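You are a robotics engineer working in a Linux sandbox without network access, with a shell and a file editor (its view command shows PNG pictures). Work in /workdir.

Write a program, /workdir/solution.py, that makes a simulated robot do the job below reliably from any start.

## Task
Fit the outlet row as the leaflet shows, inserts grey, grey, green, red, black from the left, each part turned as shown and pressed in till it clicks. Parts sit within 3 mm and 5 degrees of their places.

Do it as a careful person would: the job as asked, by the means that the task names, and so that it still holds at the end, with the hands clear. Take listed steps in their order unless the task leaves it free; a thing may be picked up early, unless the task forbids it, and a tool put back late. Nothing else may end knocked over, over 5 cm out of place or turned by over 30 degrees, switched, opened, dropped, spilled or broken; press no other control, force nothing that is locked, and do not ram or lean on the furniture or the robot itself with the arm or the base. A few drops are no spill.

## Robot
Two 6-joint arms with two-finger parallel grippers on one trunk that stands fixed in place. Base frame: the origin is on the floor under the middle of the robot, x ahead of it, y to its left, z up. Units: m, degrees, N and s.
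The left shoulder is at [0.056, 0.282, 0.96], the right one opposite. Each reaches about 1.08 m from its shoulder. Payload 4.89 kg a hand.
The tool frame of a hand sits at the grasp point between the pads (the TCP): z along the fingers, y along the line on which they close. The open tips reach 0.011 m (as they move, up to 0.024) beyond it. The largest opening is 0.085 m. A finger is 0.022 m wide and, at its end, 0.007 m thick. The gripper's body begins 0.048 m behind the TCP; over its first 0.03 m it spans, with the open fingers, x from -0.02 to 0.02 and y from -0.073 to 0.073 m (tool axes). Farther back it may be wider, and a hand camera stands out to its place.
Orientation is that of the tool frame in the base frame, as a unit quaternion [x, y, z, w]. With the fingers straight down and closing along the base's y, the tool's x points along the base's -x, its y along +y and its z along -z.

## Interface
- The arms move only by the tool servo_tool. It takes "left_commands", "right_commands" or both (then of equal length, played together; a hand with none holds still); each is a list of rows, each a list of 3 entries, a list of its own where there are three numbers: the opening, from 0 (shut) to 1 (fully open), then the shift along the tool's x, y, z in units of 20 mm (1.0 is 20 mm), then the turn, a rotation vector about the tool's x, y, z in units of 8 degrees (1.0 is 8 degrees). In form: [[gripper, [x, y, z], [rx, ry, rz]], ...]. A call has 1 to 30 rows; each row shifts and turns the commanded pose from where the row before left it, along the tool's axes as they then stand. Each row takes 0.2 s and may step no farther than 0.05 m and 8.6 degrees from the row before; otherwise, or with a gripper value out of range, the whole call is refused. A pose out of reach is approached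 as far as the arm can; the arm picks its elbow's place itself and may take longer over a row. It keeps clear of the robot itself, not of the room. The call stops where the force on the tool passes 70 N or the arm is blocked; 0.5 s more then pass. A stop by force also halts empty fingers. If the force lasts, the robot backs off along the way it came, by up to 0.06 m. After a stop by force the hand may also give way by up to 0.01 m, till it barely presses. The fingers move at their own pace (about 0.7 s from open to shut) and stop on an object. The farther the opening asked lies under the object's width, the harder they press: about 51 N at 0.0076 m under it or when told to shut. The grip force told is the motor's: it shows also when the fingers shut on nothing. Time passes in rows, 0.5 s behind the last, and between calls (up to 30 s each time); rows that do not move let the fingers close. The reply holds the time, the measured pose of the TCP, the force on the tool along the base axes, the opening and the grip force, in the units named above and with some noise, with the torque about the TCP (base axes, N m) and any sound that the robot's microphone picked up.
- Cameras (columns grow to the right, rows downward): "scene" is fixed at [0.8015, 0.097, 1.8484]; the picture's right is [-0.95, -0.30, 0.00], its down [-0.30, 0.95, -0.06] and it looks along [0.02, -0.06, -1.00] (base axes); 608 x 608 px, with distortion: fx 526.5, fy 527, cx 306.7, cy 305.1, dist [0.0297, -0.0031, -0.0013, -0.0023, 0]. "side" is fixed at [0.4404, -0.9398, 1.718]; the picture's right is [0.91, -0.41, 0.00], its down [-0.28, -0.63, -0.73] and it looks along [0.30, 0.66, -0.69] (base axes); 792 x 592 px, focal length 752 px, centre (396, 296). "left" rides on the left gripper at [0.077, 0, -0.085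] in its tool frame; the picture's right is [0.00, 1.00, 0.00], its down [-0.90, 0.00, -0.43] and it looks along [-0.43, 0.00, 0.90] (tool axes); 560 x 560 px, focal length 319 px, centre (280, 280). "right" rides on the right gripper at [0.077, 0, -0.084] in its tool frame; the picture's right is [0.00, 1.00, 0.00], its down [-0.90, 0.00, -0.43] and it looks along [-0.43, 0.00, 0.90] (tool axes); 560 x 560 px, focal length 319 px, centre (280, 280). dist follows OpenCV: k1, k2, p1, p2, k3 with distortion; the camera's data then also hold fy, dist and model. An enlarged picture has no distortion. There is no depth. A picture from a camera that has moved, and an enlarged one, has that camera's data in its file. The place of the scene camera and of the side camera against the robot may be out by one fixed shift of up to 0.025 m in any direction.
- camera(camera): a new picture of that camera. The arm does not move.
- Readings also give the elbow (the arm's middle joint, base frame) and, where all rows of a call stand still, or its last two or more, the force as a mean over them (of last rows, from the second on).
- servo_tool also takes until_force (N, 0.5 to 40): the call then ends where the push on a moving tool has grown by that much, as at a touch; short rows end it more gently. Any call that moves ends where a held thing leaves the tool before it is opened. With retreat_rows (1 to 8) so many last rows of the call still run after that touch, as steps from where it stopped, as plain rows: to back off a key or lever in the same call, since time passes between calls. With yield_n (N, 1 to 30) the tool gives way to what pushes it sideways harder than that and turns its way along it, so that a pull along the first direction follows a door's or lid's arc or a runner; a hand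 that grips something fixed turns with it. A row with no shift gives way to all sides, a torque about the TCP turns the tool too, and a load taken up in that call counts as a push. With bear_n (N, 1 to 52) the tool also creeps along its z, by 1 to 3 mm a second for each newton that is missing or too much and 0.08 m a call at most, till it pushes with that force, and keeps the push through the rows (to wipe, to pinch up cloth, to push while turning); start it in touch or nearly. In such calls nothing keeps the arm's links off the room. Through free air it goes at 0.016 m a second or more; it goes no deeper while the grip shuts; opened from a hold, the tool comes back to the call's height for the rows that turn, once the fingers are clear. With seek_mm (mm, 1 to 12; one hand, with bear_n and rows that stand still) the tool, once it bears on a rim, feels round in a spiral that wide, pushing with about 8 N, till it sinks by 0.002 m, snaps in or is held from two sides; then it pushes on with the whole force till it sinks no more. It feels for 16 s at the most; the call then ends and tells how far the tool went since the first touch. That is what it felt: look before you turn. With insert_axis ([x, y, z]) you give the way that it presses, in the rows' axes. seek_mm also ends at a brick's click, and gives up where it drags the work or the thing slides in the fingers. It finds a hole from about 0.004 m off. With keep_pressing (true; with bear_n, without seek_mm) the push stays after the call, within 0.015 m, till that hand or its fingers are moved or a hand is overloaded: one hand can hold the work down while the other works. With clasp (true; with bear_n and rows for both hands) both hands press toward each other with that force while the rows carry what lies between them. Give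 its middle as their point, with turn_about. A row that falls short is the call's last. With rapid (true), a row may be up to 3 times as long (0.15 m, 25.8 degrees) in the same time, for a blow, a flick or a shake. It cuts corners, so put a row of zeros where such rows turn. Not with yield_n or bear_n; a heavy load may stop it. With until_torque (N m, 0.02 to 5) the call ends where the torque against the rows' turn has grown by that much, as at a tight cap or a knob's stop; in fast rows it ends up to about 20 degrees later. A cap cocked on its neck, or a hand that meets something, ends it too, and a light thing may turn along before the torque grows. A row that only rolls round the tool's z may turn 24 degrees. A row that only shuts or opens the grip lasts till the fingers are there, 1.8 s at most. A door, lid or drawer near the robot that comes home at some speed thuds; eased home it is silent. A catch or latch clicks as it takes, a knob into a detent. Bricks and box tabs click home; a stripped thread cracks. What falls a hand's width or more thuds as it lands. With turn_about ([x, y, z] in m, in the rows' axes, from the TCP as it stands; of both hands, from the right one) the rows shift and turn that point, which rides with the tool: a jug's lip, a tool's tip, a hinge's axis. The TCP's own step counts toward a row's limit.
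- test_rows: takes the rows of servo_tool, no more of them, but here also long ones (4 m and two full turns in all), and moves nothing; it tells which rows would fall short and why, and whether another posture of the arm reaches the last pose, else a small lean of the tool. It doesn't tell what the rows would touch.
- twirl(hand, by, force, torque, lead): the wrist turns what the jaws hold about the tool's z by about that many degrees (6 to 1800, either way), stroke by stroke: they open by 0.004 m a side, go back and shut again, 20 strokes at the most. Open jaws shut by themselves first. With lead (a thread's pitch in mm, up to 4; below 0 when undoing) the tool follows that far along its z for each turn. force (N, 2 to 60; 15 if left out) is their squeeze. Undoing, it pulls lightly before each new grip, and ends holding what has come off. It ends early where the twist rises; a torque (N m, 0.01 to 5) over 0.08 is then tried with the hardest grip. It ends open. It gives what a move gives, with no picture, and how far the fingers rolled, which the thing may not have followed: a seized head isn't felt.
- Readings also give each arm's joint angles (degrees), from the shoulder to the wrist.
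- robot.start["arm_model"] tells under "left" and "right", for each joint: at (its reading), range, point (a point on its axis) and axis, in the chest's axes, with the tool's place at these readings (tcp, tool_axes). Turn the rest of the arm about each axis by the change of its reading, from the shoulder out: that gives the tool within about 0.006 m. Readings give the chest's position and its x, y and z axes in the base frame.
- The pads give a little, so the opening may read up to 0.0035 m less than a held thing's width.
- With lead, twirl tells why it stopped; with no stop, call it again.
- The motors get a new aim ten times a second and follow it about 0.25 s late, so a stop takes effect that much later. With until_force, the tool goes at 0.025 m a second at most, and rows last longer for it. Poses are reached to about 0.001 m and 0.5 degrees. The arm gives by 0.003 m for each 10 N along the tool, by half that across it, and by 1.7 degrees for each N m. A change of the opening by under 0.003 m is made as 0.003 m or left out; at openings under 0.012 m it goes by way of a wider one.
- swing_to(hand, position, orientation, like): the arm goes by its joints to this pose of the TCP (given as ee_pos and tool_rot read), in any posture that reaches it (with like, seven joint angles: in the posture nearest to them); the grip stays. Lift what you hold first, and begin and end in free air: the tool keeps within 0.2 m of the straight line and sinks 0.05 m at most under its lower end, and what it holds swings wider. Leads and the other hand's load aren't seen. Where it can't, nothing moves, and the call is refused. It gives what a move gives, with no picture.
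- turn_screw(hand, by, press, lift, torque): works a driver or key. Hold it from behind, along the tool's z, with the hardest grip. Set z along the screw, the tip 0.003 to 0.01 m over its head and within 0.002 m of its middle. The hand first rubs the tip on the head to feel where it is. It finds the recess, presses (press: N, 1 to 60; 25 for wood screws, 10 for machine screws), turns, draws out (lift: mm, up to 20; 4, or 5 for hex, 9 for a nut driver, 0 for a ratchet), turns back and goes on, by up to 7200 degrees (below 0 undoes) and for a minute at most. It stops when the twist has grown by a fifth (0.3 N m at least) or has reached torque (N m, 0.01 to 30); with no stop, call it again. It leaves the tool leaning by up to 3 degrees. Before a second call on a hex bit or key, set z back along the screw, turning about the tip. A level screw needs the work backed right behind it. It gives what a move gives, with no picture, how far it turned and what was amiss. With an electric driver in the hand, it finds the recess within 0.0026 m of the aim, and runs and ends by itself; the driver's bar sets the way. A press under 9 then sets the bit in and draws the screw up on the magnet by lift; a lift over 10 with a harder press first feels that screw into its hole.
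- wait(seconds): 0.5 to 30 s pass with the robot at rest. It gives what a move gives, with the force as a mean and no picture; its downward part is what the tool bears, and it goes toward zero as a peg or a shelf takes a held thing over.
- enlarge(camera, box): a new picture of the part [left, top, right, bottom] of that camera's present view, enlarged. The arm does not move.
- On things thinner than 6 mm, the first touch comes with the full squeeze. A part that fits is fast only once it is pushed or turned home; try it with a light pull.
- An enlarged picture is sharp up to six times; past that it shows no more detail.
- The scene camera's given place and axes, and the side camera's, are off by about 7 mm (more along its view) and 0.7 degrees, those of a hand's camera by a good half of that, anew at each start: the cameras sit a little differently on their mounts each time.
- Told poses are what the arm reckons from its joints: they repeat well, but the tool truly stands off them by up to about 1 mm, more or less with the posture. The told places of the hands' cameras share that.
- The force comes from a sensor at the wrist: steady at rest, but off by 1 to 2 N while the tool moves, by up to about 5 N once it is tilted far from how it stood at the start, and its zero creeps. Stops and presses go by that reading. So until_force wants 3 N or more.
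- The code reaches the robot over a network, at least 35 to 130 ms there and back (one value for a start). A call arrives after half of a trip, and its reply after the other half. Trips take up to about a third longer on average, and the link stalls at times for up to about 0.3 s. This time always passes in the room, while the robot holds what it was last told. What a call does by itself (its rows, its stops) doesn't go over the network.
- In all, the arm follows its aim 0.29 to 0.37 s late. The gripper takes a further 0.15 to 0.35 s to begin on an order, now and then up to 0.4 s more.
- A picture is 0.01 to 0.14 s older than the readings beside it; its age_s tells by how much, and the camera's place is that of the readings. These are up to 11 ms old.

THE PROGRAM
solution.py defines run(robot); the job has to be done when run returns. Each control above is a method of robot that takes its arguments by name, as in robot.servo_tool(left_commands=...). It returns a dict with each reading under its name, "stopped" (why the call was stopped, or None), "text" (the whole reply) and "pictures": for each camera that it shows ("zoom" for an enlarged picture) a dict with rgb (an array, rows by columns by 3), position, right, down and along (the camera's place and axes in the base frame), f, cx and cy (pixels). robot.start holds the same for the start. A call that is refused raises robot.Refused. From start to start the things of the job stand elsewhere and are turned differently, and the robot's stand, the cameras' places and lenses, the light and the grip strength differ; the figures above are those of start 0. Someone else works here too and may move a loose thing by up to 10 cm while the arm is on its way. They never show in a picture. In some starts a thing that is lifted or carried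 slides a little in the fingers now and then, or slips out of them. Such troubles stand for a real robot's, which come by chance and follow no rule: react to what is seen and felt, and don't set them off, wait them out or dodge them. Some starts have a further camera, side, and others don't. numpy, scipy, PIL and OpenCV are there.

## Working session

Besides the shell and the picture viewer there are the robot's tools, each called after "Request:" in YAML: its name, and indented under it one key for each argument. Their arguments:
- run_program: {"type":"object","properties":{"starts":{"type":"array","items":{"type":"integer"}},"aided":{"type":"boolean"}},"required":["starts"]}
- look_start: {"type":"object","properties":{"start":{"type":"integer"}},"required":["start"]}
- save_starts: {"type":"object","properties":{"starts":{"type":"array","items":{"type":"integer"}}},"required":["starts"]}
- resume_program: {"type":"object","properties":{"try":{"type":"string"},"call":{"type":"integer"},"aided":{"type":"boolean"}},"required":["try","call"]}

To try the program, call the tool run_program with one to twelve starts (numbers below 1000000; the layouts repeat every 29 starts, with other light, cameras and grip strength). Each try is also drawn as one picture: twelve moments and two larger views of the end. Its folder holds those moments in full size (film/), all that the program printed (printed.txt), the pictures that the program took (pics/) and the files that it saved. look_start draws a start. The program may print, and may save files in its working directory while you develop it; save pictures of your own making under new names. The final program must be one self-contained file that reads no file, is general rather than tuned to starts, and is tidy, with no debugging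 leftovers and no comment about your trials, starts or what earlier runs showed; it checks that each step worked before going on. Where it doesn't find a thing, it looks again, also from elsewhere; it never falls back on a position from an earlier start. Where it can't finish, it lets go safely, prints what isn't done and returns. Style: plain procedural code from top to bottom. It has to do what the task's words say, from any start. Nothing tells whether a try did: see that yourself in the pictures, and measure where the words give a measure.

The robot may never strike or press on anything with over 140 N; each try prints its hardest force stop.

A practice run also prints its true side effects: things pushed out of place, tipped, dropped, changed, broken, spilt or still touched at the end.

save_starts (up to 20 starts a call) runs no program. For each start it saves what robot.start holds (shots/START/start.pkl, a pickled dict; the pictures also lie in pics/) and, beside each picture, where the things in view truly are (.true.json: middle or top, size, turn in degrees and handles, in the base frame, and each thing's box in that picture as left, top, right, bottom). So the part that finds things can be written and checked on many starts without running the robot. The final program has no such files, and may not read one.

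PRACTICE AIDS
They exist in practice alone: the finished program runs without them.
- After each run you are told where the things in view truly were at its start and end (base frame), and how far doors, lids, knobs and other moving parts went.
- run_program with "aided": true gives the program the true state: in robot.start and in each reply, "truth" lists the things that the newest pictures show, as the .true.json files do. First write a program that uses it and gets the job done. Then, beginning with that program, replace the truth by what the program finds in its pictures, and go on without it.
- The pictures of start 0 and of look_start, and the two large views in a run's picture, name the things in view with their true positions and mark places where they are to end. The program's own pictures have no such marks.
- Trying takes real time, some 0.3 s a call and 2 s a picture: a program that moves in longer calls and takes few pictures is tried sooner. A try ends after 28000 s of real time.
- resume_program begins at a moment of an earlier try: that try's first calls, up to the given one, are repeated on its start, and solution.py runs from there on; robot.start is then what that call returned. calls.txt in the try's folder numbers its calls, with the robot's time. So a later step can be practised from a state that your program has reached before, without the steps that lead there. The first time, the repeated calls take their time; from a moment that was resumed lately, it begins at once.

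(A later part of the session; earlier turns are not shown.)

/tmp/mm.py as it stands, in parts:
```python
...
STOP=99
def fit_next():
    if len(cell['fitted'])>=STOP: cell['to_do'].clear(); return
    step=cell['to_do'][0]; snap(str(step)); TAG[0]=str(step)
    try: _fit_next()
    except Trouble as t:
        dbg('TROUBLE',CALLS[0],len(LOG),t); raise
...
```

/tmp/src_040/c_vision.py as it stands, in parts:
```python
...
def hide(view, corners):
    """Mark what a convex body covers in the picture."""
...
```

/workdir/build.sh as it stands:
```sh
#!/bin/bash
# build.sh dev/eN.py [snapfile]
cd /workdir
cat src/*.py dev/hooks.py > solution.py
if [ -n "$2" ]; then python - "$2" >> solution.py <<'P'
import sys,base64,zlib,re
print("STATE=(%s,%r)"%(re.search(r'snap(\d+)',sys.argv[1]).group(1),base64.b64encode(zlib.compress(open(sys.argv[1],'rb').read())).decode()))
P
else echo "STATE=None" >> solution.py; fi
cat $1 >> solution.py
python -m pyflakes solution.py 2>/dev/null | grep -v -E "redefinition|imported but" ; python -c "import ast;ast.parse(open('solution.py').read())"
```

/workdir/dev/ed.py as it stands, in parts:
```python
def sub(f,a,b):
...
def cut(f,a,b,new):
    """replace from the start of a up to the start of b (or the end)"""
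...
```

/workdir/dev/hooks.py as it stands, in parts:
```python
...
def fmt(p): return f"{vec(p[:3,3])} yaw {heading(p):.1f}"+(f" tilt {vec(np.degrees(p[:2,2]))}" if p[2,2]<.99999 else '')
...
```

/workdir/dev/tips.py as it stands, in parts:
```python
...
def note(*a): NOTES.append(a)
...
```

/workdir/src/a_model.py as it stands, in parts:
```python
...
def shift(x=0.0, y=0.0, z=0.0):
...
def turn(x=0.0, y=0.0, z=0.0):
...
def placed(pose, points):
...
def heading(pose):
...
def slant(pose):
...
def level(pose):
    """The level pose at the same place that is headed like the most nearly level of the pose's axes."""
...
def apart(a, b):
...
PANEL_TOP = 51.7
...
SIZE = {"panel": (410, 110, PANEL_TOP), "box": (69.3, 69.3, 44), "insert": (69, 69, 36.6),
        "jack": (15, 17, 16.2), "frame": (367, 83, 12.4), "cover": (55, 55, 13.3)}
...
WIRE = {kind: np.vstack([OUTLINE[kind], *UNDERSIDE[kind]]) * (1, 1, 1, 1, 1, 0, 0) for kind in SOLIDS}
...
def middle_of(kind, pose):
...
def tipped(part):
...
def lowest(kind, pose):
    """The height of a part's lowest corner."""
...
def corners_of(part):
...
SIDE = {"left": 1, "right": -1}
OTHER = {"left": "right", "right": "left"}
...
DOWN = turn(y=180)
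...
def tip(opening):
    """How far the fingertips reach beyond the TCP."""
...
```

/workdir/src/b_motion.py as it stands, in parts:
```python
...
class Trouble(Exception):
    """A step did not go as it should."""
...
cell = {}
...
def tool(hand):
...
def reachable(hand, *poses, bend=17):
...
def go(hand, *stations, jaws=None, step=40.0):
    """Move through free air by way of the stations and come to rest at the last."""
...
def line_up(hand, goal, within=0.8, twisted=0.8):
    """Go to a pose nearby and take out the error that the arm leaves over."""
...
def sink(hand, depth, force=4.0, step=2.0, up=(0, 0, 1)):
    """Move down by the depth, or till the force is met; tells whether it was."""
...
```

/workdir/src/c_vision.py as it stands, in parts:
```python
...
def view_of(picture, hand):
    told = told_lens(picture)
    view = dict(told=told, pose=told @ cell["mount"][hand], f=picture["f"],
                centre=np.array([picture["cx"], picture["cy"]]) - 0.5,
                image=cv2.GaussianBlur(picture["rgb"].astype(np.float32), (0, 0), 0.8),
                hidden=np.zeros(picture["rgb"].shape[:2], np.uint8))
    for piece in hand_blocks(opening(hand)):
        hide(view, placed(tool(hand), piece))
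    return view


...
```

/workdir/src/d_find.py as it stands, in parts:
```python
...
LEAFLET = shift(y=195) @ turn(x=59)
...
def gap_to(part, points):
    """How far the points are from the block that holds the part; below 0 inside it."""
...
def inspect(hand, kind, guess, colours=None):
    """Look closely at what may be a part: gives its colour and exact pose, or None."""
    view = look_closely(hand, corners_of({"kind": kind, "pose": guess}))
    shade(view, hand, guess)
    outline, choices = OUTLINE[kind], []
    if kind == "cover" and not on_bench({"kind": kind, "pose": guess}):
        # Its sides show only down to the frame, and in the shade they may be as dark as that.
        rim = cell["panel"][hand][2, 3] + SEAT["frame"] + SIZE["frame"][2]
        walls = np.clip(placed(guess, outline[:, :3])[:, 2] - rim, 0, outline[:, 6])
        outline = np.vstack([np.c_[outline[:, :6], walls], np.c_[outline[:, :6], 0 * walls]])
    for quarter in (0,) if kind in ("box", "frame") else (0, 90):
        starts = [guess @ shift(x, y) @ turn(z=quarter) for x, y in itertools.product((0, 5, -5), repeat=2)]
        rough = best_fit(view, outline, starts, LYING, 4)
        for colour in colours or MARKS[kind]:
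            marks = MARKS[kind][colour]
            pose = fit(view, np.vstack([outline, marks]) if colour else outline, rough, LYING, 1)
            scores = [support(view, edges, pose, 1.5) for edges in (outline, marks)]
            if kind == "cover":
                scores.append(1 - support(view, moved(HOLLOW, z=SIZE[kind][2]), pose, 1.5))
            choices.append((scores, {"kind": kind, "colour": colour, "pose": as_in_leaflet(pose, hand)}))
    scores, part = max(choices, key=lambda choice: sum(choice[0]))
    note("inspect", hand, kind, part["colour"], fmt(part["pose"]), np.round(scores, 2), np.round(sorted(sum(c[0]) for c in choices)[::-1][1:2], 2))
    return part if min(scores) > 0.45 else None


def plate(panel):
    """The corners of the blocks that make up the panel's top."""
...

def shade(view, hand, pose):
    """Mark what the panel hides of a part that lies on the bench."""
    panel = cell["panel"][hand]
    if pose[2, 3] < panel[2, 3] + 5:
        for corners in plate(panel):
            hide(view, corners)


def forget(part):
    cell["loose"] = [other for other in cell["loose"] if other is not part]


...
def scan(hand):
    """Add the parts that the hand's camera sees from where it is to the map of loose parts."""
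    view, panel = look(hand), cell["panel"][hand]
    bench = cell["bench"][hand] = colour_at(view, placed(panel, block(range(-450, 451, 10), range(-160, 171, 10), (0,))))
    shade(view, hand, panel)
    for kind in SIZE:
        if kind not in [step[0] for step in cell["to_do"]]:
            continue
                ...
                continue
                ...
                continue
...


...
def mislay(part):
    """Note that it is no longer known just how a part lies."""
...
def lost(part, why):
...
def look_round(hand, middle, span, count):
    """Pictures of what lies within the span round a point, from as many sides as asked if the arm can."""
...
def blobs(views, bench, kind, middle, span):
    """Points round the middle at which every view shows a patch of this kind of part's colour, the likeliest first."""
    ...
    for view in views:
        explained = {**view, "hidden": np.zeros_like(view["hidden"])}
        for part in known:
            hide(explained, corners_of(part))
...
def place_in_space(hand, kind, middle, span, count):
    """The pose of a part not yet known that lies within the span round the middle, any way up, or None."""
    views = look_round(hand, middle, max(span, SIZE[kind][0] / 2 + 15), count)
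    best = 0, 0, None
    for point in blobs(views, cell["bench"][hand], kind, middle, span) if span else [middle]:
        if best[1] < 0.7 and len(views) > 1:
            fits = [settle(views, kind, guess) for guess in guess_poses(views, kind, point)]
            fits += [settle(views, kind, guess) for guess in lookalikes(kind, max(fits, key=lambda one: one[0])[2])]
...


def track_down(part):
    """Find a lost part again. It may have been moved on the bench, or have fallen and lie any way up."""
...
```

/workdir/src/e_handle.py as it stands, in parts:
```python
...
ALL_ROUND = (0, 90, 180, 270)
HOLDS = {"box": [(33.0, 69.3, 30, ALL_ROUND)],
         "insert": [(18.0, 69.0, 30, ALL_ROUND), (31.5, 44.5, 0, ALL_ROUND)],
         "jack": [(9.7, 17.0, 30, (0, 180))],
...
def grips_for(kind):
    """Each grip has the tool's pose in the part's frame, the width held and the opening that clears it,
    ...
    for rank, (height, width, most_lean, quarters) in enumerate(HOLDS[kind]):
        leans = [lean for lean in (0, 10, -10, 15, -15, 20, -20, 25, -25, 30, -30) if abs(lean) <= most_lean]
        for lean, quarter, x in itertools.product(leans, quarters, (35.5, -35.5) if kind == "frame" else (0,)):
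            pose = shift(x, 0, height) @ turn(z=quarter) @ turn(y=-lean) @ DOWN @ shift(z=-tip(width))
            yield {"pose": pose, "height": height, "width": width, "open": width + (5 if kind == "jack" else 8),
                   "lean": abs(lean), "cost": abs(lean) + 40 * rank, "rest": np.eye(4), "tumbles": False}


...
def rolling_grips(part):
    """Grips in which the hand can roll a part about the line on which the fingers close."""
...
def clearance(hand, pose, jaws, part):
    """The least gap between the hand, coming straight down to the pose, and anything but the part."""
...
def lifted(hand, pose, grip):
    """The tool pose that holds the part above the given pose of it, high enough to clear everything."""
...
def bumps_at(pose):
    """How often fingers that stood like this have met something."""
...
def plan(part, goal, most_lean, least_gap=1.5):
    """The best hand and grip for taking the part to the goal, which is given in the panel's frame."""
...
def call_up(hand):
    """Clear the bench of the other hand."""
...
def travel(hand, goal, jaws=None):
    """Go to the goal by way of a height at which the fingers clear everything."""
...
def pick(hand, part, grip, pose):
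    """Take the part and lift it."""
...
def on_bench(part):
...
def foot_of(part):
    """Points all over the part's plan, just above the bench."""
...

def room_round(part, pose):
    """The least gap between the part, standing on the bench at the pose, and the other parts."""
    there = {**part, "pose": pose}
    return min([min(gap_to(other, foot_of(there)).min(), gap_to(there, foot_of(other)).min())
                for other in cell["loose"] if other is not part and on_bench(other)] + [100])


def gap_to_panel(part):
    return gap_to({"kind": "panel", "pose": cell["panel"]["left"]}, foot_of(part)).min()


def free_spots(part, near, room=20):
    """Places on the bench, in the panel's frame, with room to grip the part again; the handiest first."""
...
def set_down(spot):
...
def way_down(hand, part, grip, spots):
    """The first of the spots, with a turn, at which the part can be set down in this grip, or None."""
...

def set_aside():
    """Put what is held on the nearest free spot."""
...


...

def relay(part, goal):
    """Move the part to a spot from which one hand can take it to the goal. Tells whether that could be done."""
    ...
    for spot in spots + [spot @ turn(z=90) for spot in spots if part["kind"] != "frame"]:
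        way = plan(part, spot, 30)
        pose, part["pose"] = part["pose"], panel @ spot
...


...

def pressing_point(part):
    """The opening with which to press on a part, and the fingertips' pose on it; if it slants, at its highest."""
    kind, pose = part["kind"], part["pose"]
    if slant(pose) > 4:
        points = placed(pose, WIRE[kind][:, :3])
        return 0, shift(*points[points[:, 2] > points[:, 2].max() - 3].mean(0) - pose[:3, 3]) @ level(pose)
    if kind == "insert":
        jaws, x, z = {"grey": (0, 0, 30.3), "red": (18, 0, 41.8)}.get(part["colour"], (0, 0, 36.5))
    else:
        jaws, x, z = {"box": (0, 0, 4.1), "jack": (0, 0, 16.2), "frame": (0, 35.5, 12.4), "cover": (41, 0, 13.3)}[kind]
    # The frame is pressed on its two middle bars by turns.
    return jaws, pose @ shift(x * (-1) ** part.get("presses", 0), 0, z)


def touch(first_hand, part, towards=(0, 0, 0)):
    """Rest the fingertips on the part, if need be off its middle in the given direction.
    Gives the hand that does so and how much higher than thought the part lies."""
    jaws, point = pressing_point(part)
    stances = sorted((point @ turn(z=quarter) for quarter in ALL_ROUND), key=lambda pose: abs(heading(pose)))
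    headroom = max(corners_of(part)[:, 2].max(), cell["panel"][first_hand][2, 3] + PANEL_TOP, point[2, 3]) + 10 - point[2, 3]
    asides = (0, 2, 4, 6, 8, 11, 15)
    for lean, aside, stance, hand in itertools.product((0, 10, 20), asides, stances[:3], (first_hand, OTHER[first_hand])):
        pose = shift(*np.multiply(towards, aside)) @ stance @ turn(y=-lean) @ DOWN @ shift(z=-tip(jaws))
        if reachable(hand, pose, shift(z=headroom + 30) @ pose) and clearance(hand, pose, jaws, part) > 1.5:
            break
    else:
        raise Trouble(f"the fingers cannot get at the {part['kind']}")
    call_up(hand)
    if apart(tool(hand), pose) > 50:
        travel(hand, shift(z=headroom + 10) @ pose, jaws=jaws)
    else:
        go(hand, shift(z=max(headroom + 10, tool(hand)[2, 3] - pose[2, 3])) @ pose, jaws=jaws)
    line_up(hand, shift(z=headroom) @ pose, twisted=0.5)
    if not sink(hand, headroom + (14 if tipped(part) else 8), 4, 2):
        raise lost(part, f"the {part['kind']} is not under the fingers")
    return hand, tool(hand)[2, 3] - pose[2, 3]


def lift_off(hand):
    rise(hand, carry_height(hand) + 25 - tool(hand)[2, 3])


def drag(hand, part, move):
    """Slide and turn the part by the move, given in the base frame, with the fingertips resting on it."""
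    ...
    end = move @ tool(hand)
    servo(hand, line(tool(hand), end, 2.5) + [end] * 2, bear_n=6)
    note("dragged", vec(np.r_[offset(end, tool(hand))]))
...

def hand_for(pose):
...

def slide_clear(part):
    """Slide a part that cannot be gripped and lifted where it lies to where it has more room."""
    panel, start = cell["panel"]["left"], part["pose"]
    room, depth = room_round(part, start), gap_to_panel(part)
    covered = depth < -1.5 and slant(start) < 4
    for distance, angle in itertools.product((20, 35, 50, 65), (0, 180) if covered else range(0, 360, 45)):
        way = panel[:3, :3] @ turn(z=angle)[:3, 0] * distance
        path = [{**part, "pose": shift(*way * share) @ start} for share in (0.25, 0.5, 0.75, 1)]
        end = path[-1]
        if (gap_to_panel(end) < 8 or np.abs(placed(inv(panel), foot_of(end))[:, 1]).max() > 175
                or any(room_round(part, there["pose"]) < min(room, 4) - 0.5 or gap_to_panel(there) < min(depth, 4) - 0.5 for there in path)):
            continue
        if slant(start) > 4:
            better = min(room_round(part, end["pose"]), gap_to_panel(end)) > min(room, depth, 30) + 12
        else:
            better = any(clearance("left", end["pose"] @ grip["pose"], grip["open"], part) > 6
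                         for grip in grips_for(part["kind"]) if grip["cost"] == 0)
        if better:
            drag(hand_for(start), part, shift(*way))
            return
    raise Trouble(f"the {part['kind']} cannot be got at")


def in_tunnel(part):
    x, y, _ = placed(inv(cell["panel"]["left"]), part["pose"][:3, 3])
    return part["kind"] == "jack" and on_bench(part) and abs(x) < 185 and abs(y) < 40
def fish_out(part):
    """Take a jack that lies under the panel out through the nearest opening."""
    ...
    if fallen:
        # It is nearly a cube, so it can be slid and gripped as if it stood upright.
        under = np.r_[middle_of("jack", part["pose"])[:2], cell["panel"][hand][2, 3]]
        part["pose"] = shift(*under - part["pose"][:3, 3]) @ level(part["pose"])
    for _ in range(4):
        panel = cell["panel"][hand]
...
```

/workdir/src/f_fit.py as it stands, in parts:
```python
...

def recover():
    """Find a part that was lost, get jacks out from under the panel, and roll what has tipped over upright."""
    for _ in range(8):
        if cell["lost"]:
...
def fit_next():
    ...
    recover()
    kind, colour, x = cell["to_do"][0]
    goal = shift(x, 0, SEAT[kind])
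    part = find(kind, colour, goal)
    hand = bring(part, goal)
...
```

View /workdir/runs/043_start164/film.png

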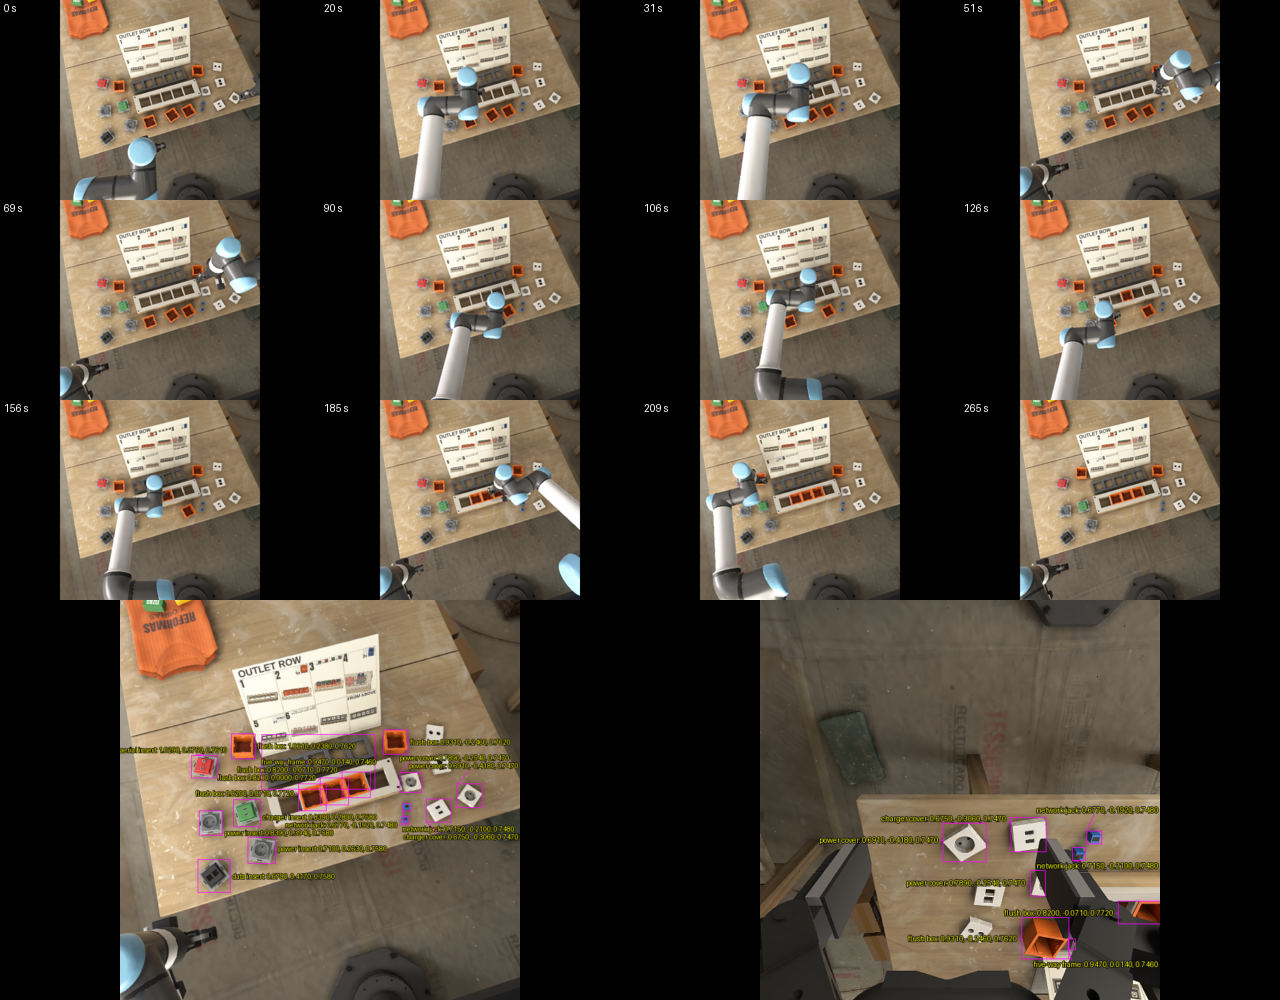

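```bash
cd /workdir && rm -rf /tmp/src_043 && cp -r src /tmp/src_043 && python - <<'E'
exec(open('dev/ed.py').read())
# --- the plate hides what lies low
sub('d','''    views = look_round(hand, middle, max(span, SIZE[kind][0] / 2 + 15), count)
    best = 0, 0, None
    for point in blobs(views, cell["bench"][hand], kind, middle, span) if span else [middle]:
        if best[1] < 0.7 and len(views) > 1:
''','''    open_views = look_round(hand, middle, max(span, SIZE[kind][0] / 2 + 15), count)
    low_views, best = [shaded(view) for view in open_views], (0, 0, None)
    for point in blobs(open_views, cell["bench"][hand], kind, middle, span) if span else [middle]:
        views = low_views if point[2] < cell["panel"][hand][2, 3] + 30 else open_views
        if best[1] < 0.7 and len(views) > 1:
''')
cut('d','def shade(','def forget(','''def shaded(view):
    """The view with what the panel hides of the bench marked."""
    view = {**view, "hidden": view["hidden"].copy()}
    for corners in plate(cell["panel"]["left"]):
        hide(view, corners)
    return view


''')
sub('d','''    shade(view, hand, guess)
''','''    view = shaded(view) if on_bench({"kind": kind, "pose": guess}) else view
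''')
sub('d','''    shade(view, hand, panel)
''','''    view = shaded(view)
''')
sub('d','''        explained = {**view, "hidden": np.zeros_like(view["hidden"])}
''','''        explained = shaded({**view, "hidden": np.zeros_like(view["hidden"])})
''')
sub('d','''        for corners in plate(panel):
            hide(explained, corners)
''','')
sub('d','''def shaded(view):
    """The view with what the panel hides of the bench marked."""
    view = {**view, "hidden": view["hidden"].copy()}
    for corners in plate(cell["panel"]["left"]):
''','''def shaded(view):
    """The view with what the panel hides of the bench marked."""
    view = {**view, "hidden": view["hidden"].copy()}
    for corners in plate(cell["panel"][view["hand"]]):
''')
sub('c','view = dict(told=told,','view = dict(hand=hand, told=told,')
# --- steeper grips for far parts
sub('e','''HOLDS = {"box": [(33.0, 69.3, 30, ALL_ROUND)],
         "insert": [(18.0, 69.0, 30, ALL_ROUND),''','''HOLDS = {"box": [(33.0, 69.3, 45, ALL_ROUND)],
         "insert": [(18.0, 69.0, 45, ALL_ROUND),''')
sub('e','''        leans = [lean for lean in (0, 10, -10, 15, -15, 20, -20, 25, -25, 30, -30) if abs(lean) <= most_lean]
''','''        leans = [0] + [sign * lean for lean in range(10, most_lean + 1, 5) for sign in (1, -1)]
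''')
sub('e','"cost": abs(lean) + 40 * rank','"cost": abs(lean) + 40 * rank')
sub('e','way = plan(part, spot, 30)','way = plan(part, spot, 45)')
# --- roomy spots
cut('e','def set_aside(','def relay(','''def roomy_spots(part):
    """Some free spots at which a part has room to be rolled, the roomiest first."""
    near = shift(780, np.clip(part["pose"][1, 3], -330, 330))
    return [spot for room in (50, 35, 22) for spot in itertools.islice(free_spots(part, near, room), 0, 40, 8)]


def set_aside():
    """Put what is held on a free spot nearby."""
    hand, part, grip = (cell["load"][key] for key in ("hand", "part", "grip"))
    spot = way_down(hand, part, grip, (roomy_spots(part) if grip["tumbles"] else []) + list(free_spots(part, tool(hand))))
    if spot is None:
        raise Trouble(f"there is no room to set the {part['kind']} down")
    set_down(spot)


def as_if_upright(part):
    """The pose of an upright jack in the place of a tipped one. It is nearly a cube, so both can be slid and gripped alike."""
    under = np.r_[middle_of("jack", part["pose"])[:2], lowest("jack", part["pose"])]
    return shift(*under - part["pose"][:3, 3]) @ level(part["pose"])


def roll(part, pose):
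    """Take a part that has tipped over and set it down on a roomy spot, upright or nearer to it. Tells whether it could."""
    spots, grips = roomy_spots(part), rolling_grips({**part, "pose": pose})
    hands = sorted(SIDE, key=lambda hand: -SIDE[hand] * pose[1, 3])[:1 if abs(pose[1, 3]) > 200 else 2]
    for grip in sorted(grips, key=lambda grip: grip["cost"] + 100 * bumps_at(pose @ grip["pose"])):
        start = pose @ grip["pose"]
        for hand in hands:
            if clearance(hand, start, grip["open"], part) > 2 and reachable(hand, start, lifted(hand, pose, grip)):
                spot = way_down(hand, part, grip, spots)
                if spot is not None:
                    note("roll", hand, round(slant(pose)), "->", round(slant(spot)), fmt(start @ DOWN), "->", fmt(cell["panel"][hand] @ spot @ grip["pose"] @ DOWN))
                    pick(hand, part, grip, pose)
                    set_down(spot)
                    return True
    return False


''')
sub('e','''        # It is nearly a cube, so it can be slid and gripped as if it stood upright.
        under = np.r_[middle_of("jack", part["pose"])[:2], cell["panel"][hand][2, 3]]
        part["pose"] = shift(*under - part["pose"][:3, 3]) @ level(part["pose"])
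''','''        part["pose"] = as_if_upright(part)
''')
cut('f','def recover(','def fit_next(','''def recover(kind):
    """Find a part that was lost, get jacks out from under the panel, and roll parts upright that are wanted or in the way."""
    for _ in range(8):
        if cell["lost"]:
            track_down(cell["lost"])
        awkward = [part for part in cell["loose"] if in_tunnel(part) or (tipped(part) and (part["kind"] == kind or not on_bench(part)))]
        if not awkward:
            return
        part = awkward[0]
        if in_tunnel(part):
            fish_out(part)
        elif not roll(part, part["pose"]) and not (part["kind"] == "jack" and roll(part, as_if_upright(part))):
            slide_clear(part)
            mislay(part)
    raise Trouble(f"the {part['kind']} does not come upright")


''')
sub('f','''    recover()
    kind, colour, x = cell["to_do"][0]
''','''    kind, colour, x = cell["to_do"][0]
    recover(kind)
''')
# --- touching
cut('e','def pressing_point(','def lift_off(','''def pressing_point(part):
    """The opening with which to press on a part, and the fingertips' pose on it; if it slants, at its highest."""
    kind, pose = part["kind"], part["pose"]
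    if slant(pose) > 4:
        points = placed(pose, WIRE[kind][:, :3])
        return 0, shift(*points[points[:, 2] > points[:, 2].max() - 3].mean(0) - pose[:3, 3]) @ level(pose)
    if kind == "insert":
        jaws, x, z = {"grey": (0, 0, 30.3), "red": (18, 0, 41.8)}.get(part["colour"], (0, 0, 36.5))
    elif kind == "box":
        jaws, x, z = (56, 0, 44) if on_bench(part) else (0, 0, 4.1)
    else:
        jaws, x, z = {"jack": (0, 0, 16.2), "frame": (0, 35.5, 12.4), "cover": (41, 0, 13.3)}[kind]
    # The frame is pressed on its two middle bars by turns.
    return jaws, pose @ shift(x * (-1) ** part.get("presses", 0), 0, z)


def touch(first_hand, part, towards=(0, 0, 0)):
    """Rest the fingertips on the part, if need be leaning or off its middle in the given direction.
    Gives the hand that does so and how much higher than thought the part lies."""
    jaws, point = pressing_point(part)
    stances = [stance for pose in (point, shift(*point[:3, 3]) @ turn(z=heading(cell["panel"][first_hand])))
               for stance in sorted((pose @ turn(z=quarter) for quarter in ALL_ROUND), key=lambda pose: abs(heading(pose)))[:3]]
    headroom = max(corners_of(part)[:, 2].max(), cell["panel"][first_hand][2, 3] + PANEL_TOP, point[2, 3]) + 10 - point[2, 3]
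    ways = sorted(itertools.product((0, 10, 20, 30, 40), (0, 2, 4, 6, 8, 11, 15)), key=lambda way: 0.8 * way[0] + way[1])
    for (lean, aside), stance, hand in itertools.product(ways, stances, (first_hand, OTHER[first_hand])):
        dip = 11 * np.sin(np.radians(lean))
        pose = shift(*np.multiply(towards, aside)) @ stance @ shift(z=dip) @ turn(y=-lean) @ DOWN @ shift(z=-tip(jaws))
        if reachable(hand, pose, shift(z=headroom + 30) @ pose) and clearance(hand, pose, jaws, part) > 1.5:
            break
    else:
        raise Trouble(f"the fingers cannot get at the {part['kind']}")
    note("touch", hand, lean, aside, round(heading(stance)))
    call_up(hand)
    if apart(tool(hand), pose) > 50:
        travel(hand, shift(z=headroom + 10) @ pose, jaws=jaws)
    else:
        go(hand, shift(z=max(headroom + 10, tool(hand)[2, 3] - pose[2, 3])) @ pose, jaws=jaws)
    line_up(hand, shift(z=headroom) @ pose, twisted=0.5)
    if not sink(hand, headroom + dip + (14 if tipped(part) else 8), 4, 2):
        raise lost(part, f"the {part['kind']} is not under the fingers")
    return hand, tool(hand)[2, 3] - pose[2, 3]


''')
sub('e','''[end] * 2, bear_n=6)''','''[end] * 2, bear_n=6, insert_axis=(-tool(hand)[2, :3]).tolist())''')
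cut('e','def slide_clear(','def in_tunnel(','''def slide_clear(part):
    """Slide a part that cannot be gripped and lifted where it lies to where it has more room."""
    panel, start, hand = cell["panel"]["left"], part["pose"], hand_for(part["pose"])
    room, depth, outmost = room_round(part, start), gap_to_panel(part), np.abs(placed(inv(panel), foot_of(part))[:, 1]).max()
    covered = depth < -1.5 and slant(start) < 4
    most_lean = 0 if reachable(hand, shift(*start[:3, 3] + (0, 0, 120)) @ DOWN) else 30
    for distance, angle in itertools.product((20, 35, 50, 65, 90), (0, 180) if covered else range(0, 360, 45)):
        way = panel[:3, :3] @ turn(z=angle)[:3, 0] * distance
        path = [{**part, "pose": shift(*way * share) @ start} for share in (0.25, 0.5, 0.75, 1)]
        end = path[-1]
        if (gap_to_panel(end) < 8 or np.abs(placed(inv(panel), foot_of(end))[:, 1]).max() > max(175, outmost - 10)
                or any(room_round(part, there["pose"]) < min(room, 4) - 0.5 or gap_to_panel(there) < min(depth, 4) - 0.5 for there in path)):
            continue
        if slant(start) > 4:
            better = min(room_round(part, end["pose"]), gap_to_panel(end)) > min(room, depth, 30) + 12 or outmost > 200
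        else:
            better = any(reachable(hand, lifted(hand, end["pose"], grip)) and clearance(hand, end["pose"] @ grip["pose"], grip["open"], part) > 6
                         for grip in grips_for(part["kind"]) if grip["cost"] <= most_lean)
        if better:
            drag(hand, part, shift(*way))
            return
    raise Trouble(f"the {part['kind']} cannot be got at")


''')
cut('e','def room_round(','def gap_to_panel(','''def room_round(part, pose):
    """The least gap between the part, standing on the bench at the pose, and the other parts or the leaflet."""
    there, (left, right) = {**part, "pose": pose}, (cell["leaflet"][side] for side in SIDE)
    x, y, _ = placed(inv(cell["panel"]["left"]), foot_of(there)).T
    to_leaflet = np.max([-left - x, x - right, LEAFLET[1, 3] - y], axis=0).min()
    return min([min(gap_to(other, foot_of(there)).min(), gap_to(there, foot_of(other)).min())
                for other in cell["loose"] if other is not part and on_bench(other)] + [to_leaflet, 100])


''')
E
grep -n "shade(" src/*.py; sed -i 's/^STOP=99/STOP=int("99")/' dev/main.py; sed 's/STOP=int("99")/STOP=4/' dev/main.py > /tmp/mm.py; ./build.sh /tmp/mm.py runs/043_start164/snap148.pkl
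```

```text
(no output)
```

Request:
resume_program:
  try: "runs/043_start164"
  call: 148

```text
start 164: the program ran to its end; ended at 311 s after 29 calls; force stops 0; side effects: none; picture: runs/044_start164/film.png
truly, at the start (base frame, m): flush box middle [0.973, 0.274, 0.762], turned -101.0 degrees; flush box middle [0.695, 0.147, 0.762], turned -86.0 degrees; flush box middle [0.695, 0.005, 0.762], turned -72.0 degrees; flush box middle [0.691, -0.099, 0.762], turned -79.0 degrees; flush box middle [0.931, -0.246, 0.762], turned -105.0 degrees; power insert middle [0.71, 0.263, 0.758], turned -27.0 degrees; power insert middle [0.839, 0.394, 0.758], turned -101.0 degrees; charger insert middle [0.839, 0.28, 0.758], turned -88.0 degrees; aerial insert middle [1.029, 0.376, 0.761], turned -25.0 degrees; data insert middle [0.679, 0.417, 0.758], turned -66.0 degrees; network jack middle [0.677, -0.192, 0.748], turned -90.0 degrees; network jack middle [0.715, -0.21, 0.748], turned -91.0 degrees; five-way frame middle [0.947, 0.014, 0.746], turned -89.0 degrees; power cover middle [0.691, -0.418, 0.747], turned -54.0 degrees; power cover middle [0.789, -0.254, 0.747], turned -4.0 degrees; charger cover middle [0.675, -0.306, 0.747], turned -80.0 degrees
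truly, at the end (base frame, m): flush box middle [0.82, 0.142, 0.772], turned -90.0 degrees; flush box middle [0.82, 0.071, 0.772], turned -90.0 degrees; flush box middle [0.82, 0.0, 0.772], turned -90.0 degrees; flush box middle [0.82, -0.071, 0.772], turned -90.0 degrees; flush box middle [0.931, -0.246, 0.762], turned -105.0 degrees; power insert middle [0.71, 0.263, 0.758], turned -27.0 degrees; power insert middle [0.839, 0.394, 0.758], turned -101.0 degrees; charger insert middle [0.839, 0.28, 0.758], turned -88.0 degrees; aerial insert middle [1.029, 0.376, 0.761], turned -25.0 degrees; data insert middle [0.679, 0.417, 0.758], turned -66.0 degrees; network jack middle [0.677, -0.192, 0.748], turned -90.0 degrees; network jack middle [0.715, -0.21, 0.748], turned -91.0 degrees; five-way frame middle [0.947, 0.014, 0.746], turned -89.0 degrees; power cover middle [0.691, -0.418, 0.747], turned -54.0 degrees; power cover middle [0.789, -0.254, 0.747], turned -4.0 degrees; charger cover middle [0.675, -0.306, 0.747], turned -80.0 degrees
The row is complete: every part clicked home.
```

```bash
cd /workdir; ls; ls src dev runs | head -120; wc -l src/*; cat build.sh final.sh; cat dev/main.py
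```

```text
build.sh
dev
final.sh
mont.py
pics
runs
shots
solution.py
src
start0
dev:
ba.py
ba2.py
ba3.pkl
drops.py
dstat.py
e1.py
e10.py
e11.py
e12.py
e13.py
e14.py
e15.py
e16.py
e2.py
e3.py
e4.py
e5.py
e6.py
e7.py
e8.py
e9.py
ed.py
geo.py
hooks.py
kin.py
last.py
lib0.py
m_drop.py
m_flip.py
m_tumble.py
main.py
off.py
pics.py
plans.py
replay.py
shares.py
showlog.py
stat.py
tips.py
tumble.py

runs:
003_start2
004_start2
005_start3
006_start3
007_start1
007_start10
007_start23
007_start3
007_start5
007_start6
008_start1
008_start10
008_start3
009_start1
010_start1
011_start1
012_start1
013_start1
014_start1
015_start1
016_start1
017_start1
018_start1
019_start1
020_start1
021_start1
022_start1
023_start1
024_start1
025_start1
026_start1
027_start1
028_start1
029_start29
029_start31
029_start32
029_start39
029_start49
029_start53
030_start100
030_start101
030_start102
030_start103
030_start104
030_start105
031_start105
032_start105
032_start106
032_start107
032_start108
032_start109
032_start110
032_start111
032_start112
032_start113
032_start114
032_start115
032_start116
033_start115
034_start1
034_start2
035_start4
035_start7
035_start9
036_start4
036_start9
037_start119
037_start121
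037_start122
037_start123
037_start124
037_start126
037_start132
037_start138
037_start139
037_start140
037_start143
  232 src/a_model.py
  169 src/b_motion.py
  171 src/c_vision.py
  425 src/d_find.py
  423 src/e_handle.py
  184 src/f_fit.py
   62 src/g_run.py
 1666 total
#!/bin/bash
# build.sh dev/eN.py [snapfile]
cd /workdir
cat src/*.py dev/hooks.py > solution.py
if [ -n "$2" ]; then python - "$2" >> solution.py <<'P'
import sys,base64,zlib,re
print("STATE=(%s,%r)"%(re.search(r'snap(\d+)',sys.argv[1]).group(1),base64.b64encode(zlib.compress(open(sys.argv[1],'rb').read())).decode()))
P
else echo "STATE=None" >> solution.py; fi
cat $1 >> solution.py
python -m pyflakes solution.py 2>/dev/null | grep -v -E "redefinition|imported but" ; python -c "import ast;ast.parse(open('solution.py').read())"
#!/bin/bash
# Builds the final solution.py: the sources without their logging lines.
cd /workdir
python - <<'P'
import glob,re
text="\n\n\n".join(open(f).read().strip("\n") for f in sorted(glob.glob('src/[a-z]_*.py')))+"\n"
rows=[r for r in text.split("\n") if not re.match(r'\s*(note\(|heights = \[tool|heights\.append)',r)]
open('solution.py','w').write("\n".join(rows))
P
python -m pyflakes solution.py; grep -n -E "\b(note|vec|fmt|dbg)\(" solution.py; python -c "import solution"; wc -l solution.py

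_run,_fit_next,_back_off=run,fit_next,back_off
STOP=int("99")
def fit_next():
    if len(cell['fitted'])>=STOP: cell['to_do'].clear(); return
    step=cell['to_do'][0]; snap(str(step)); TAG[0]=str(step)
    try: _fit_next()
    except Trouble as t:
        dbg('TROUBLE',CALLS[0],len(LOG),t); raise
def back_off():
    try: _back_off()
    except Trouble as t:
        dbg('TROUBLE2',CALLS[0],len(LOG),t); raise
def print(*a,**k):
    import builtins
    if k or not a[0].startswith('Trouble'): builtins.print(*a,**k)
def run(robot):
    global begin,prepare
    robot=Counting(robot); VERB[0]=False; TAG[0]='prep'
    if STATE:
        begin=restore; prepare=lambda:None
    try: _run(robot)
    finally:
        dbg('END',len(cell['fitted']),'fitted'); save()
```

```bash
cd /workdir; tail -40 runs/044_start164/dbg.txt; ls runs/043_start158 runs/043_start168
```

```text
SNAP 148 ('box', None, -142.0)
  touch left 30 0 -15
  drag left -1.3 [-14.1 14.2 0.0] 0.0
  dragged [0.1 -0.9 -0.0 0.0 -0.2 0.1]
  direct left 25 [1040.1 253.7 788.7] yaw -14.8 tilt [-23.5 6.2]
  inspect left box None [1046.9 251.1 740.4] yaw -104.9 [1. 1.] []
  gripped 69.2 16.3 [0.4 -0.3 -0.5]
  held [0.39 -0.49 -0.12] 0.92 free [0.4 -0.9 -0.3 -0.3 -0.0 -0.1] 0.98
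  goal [-0.21 -0.29 -0.01] 0.78
  left over 14.8 of 42.0 [-6.2 -0.4 -13.4 -0.1 -0.1 -0.3]
  touch left 0 0 0
  press left [-1.1 -1.4 -2.4] click
END 4 fitted
runs/043_start158:
calls.txt
dbg.txt
film
film.png
log.pkl
pics
printed.txt
snap113.pkl
snap133.pkl
snap137.pkl
snap176.pkl
snap198.pkl
snap233.pkl
snap263.pkl
snap287.pkl
snap313.pkl
snap355.pkl
snap363.pkl
snap64.pkl
snap90.pkl
solution.py

runs/043_start168:
calls.txt
dbg.txt
film
film.png
log.pkl
pics
printed.txt
snap232.pkl
snap64.pkl
snap68.pkl
solution.py
```

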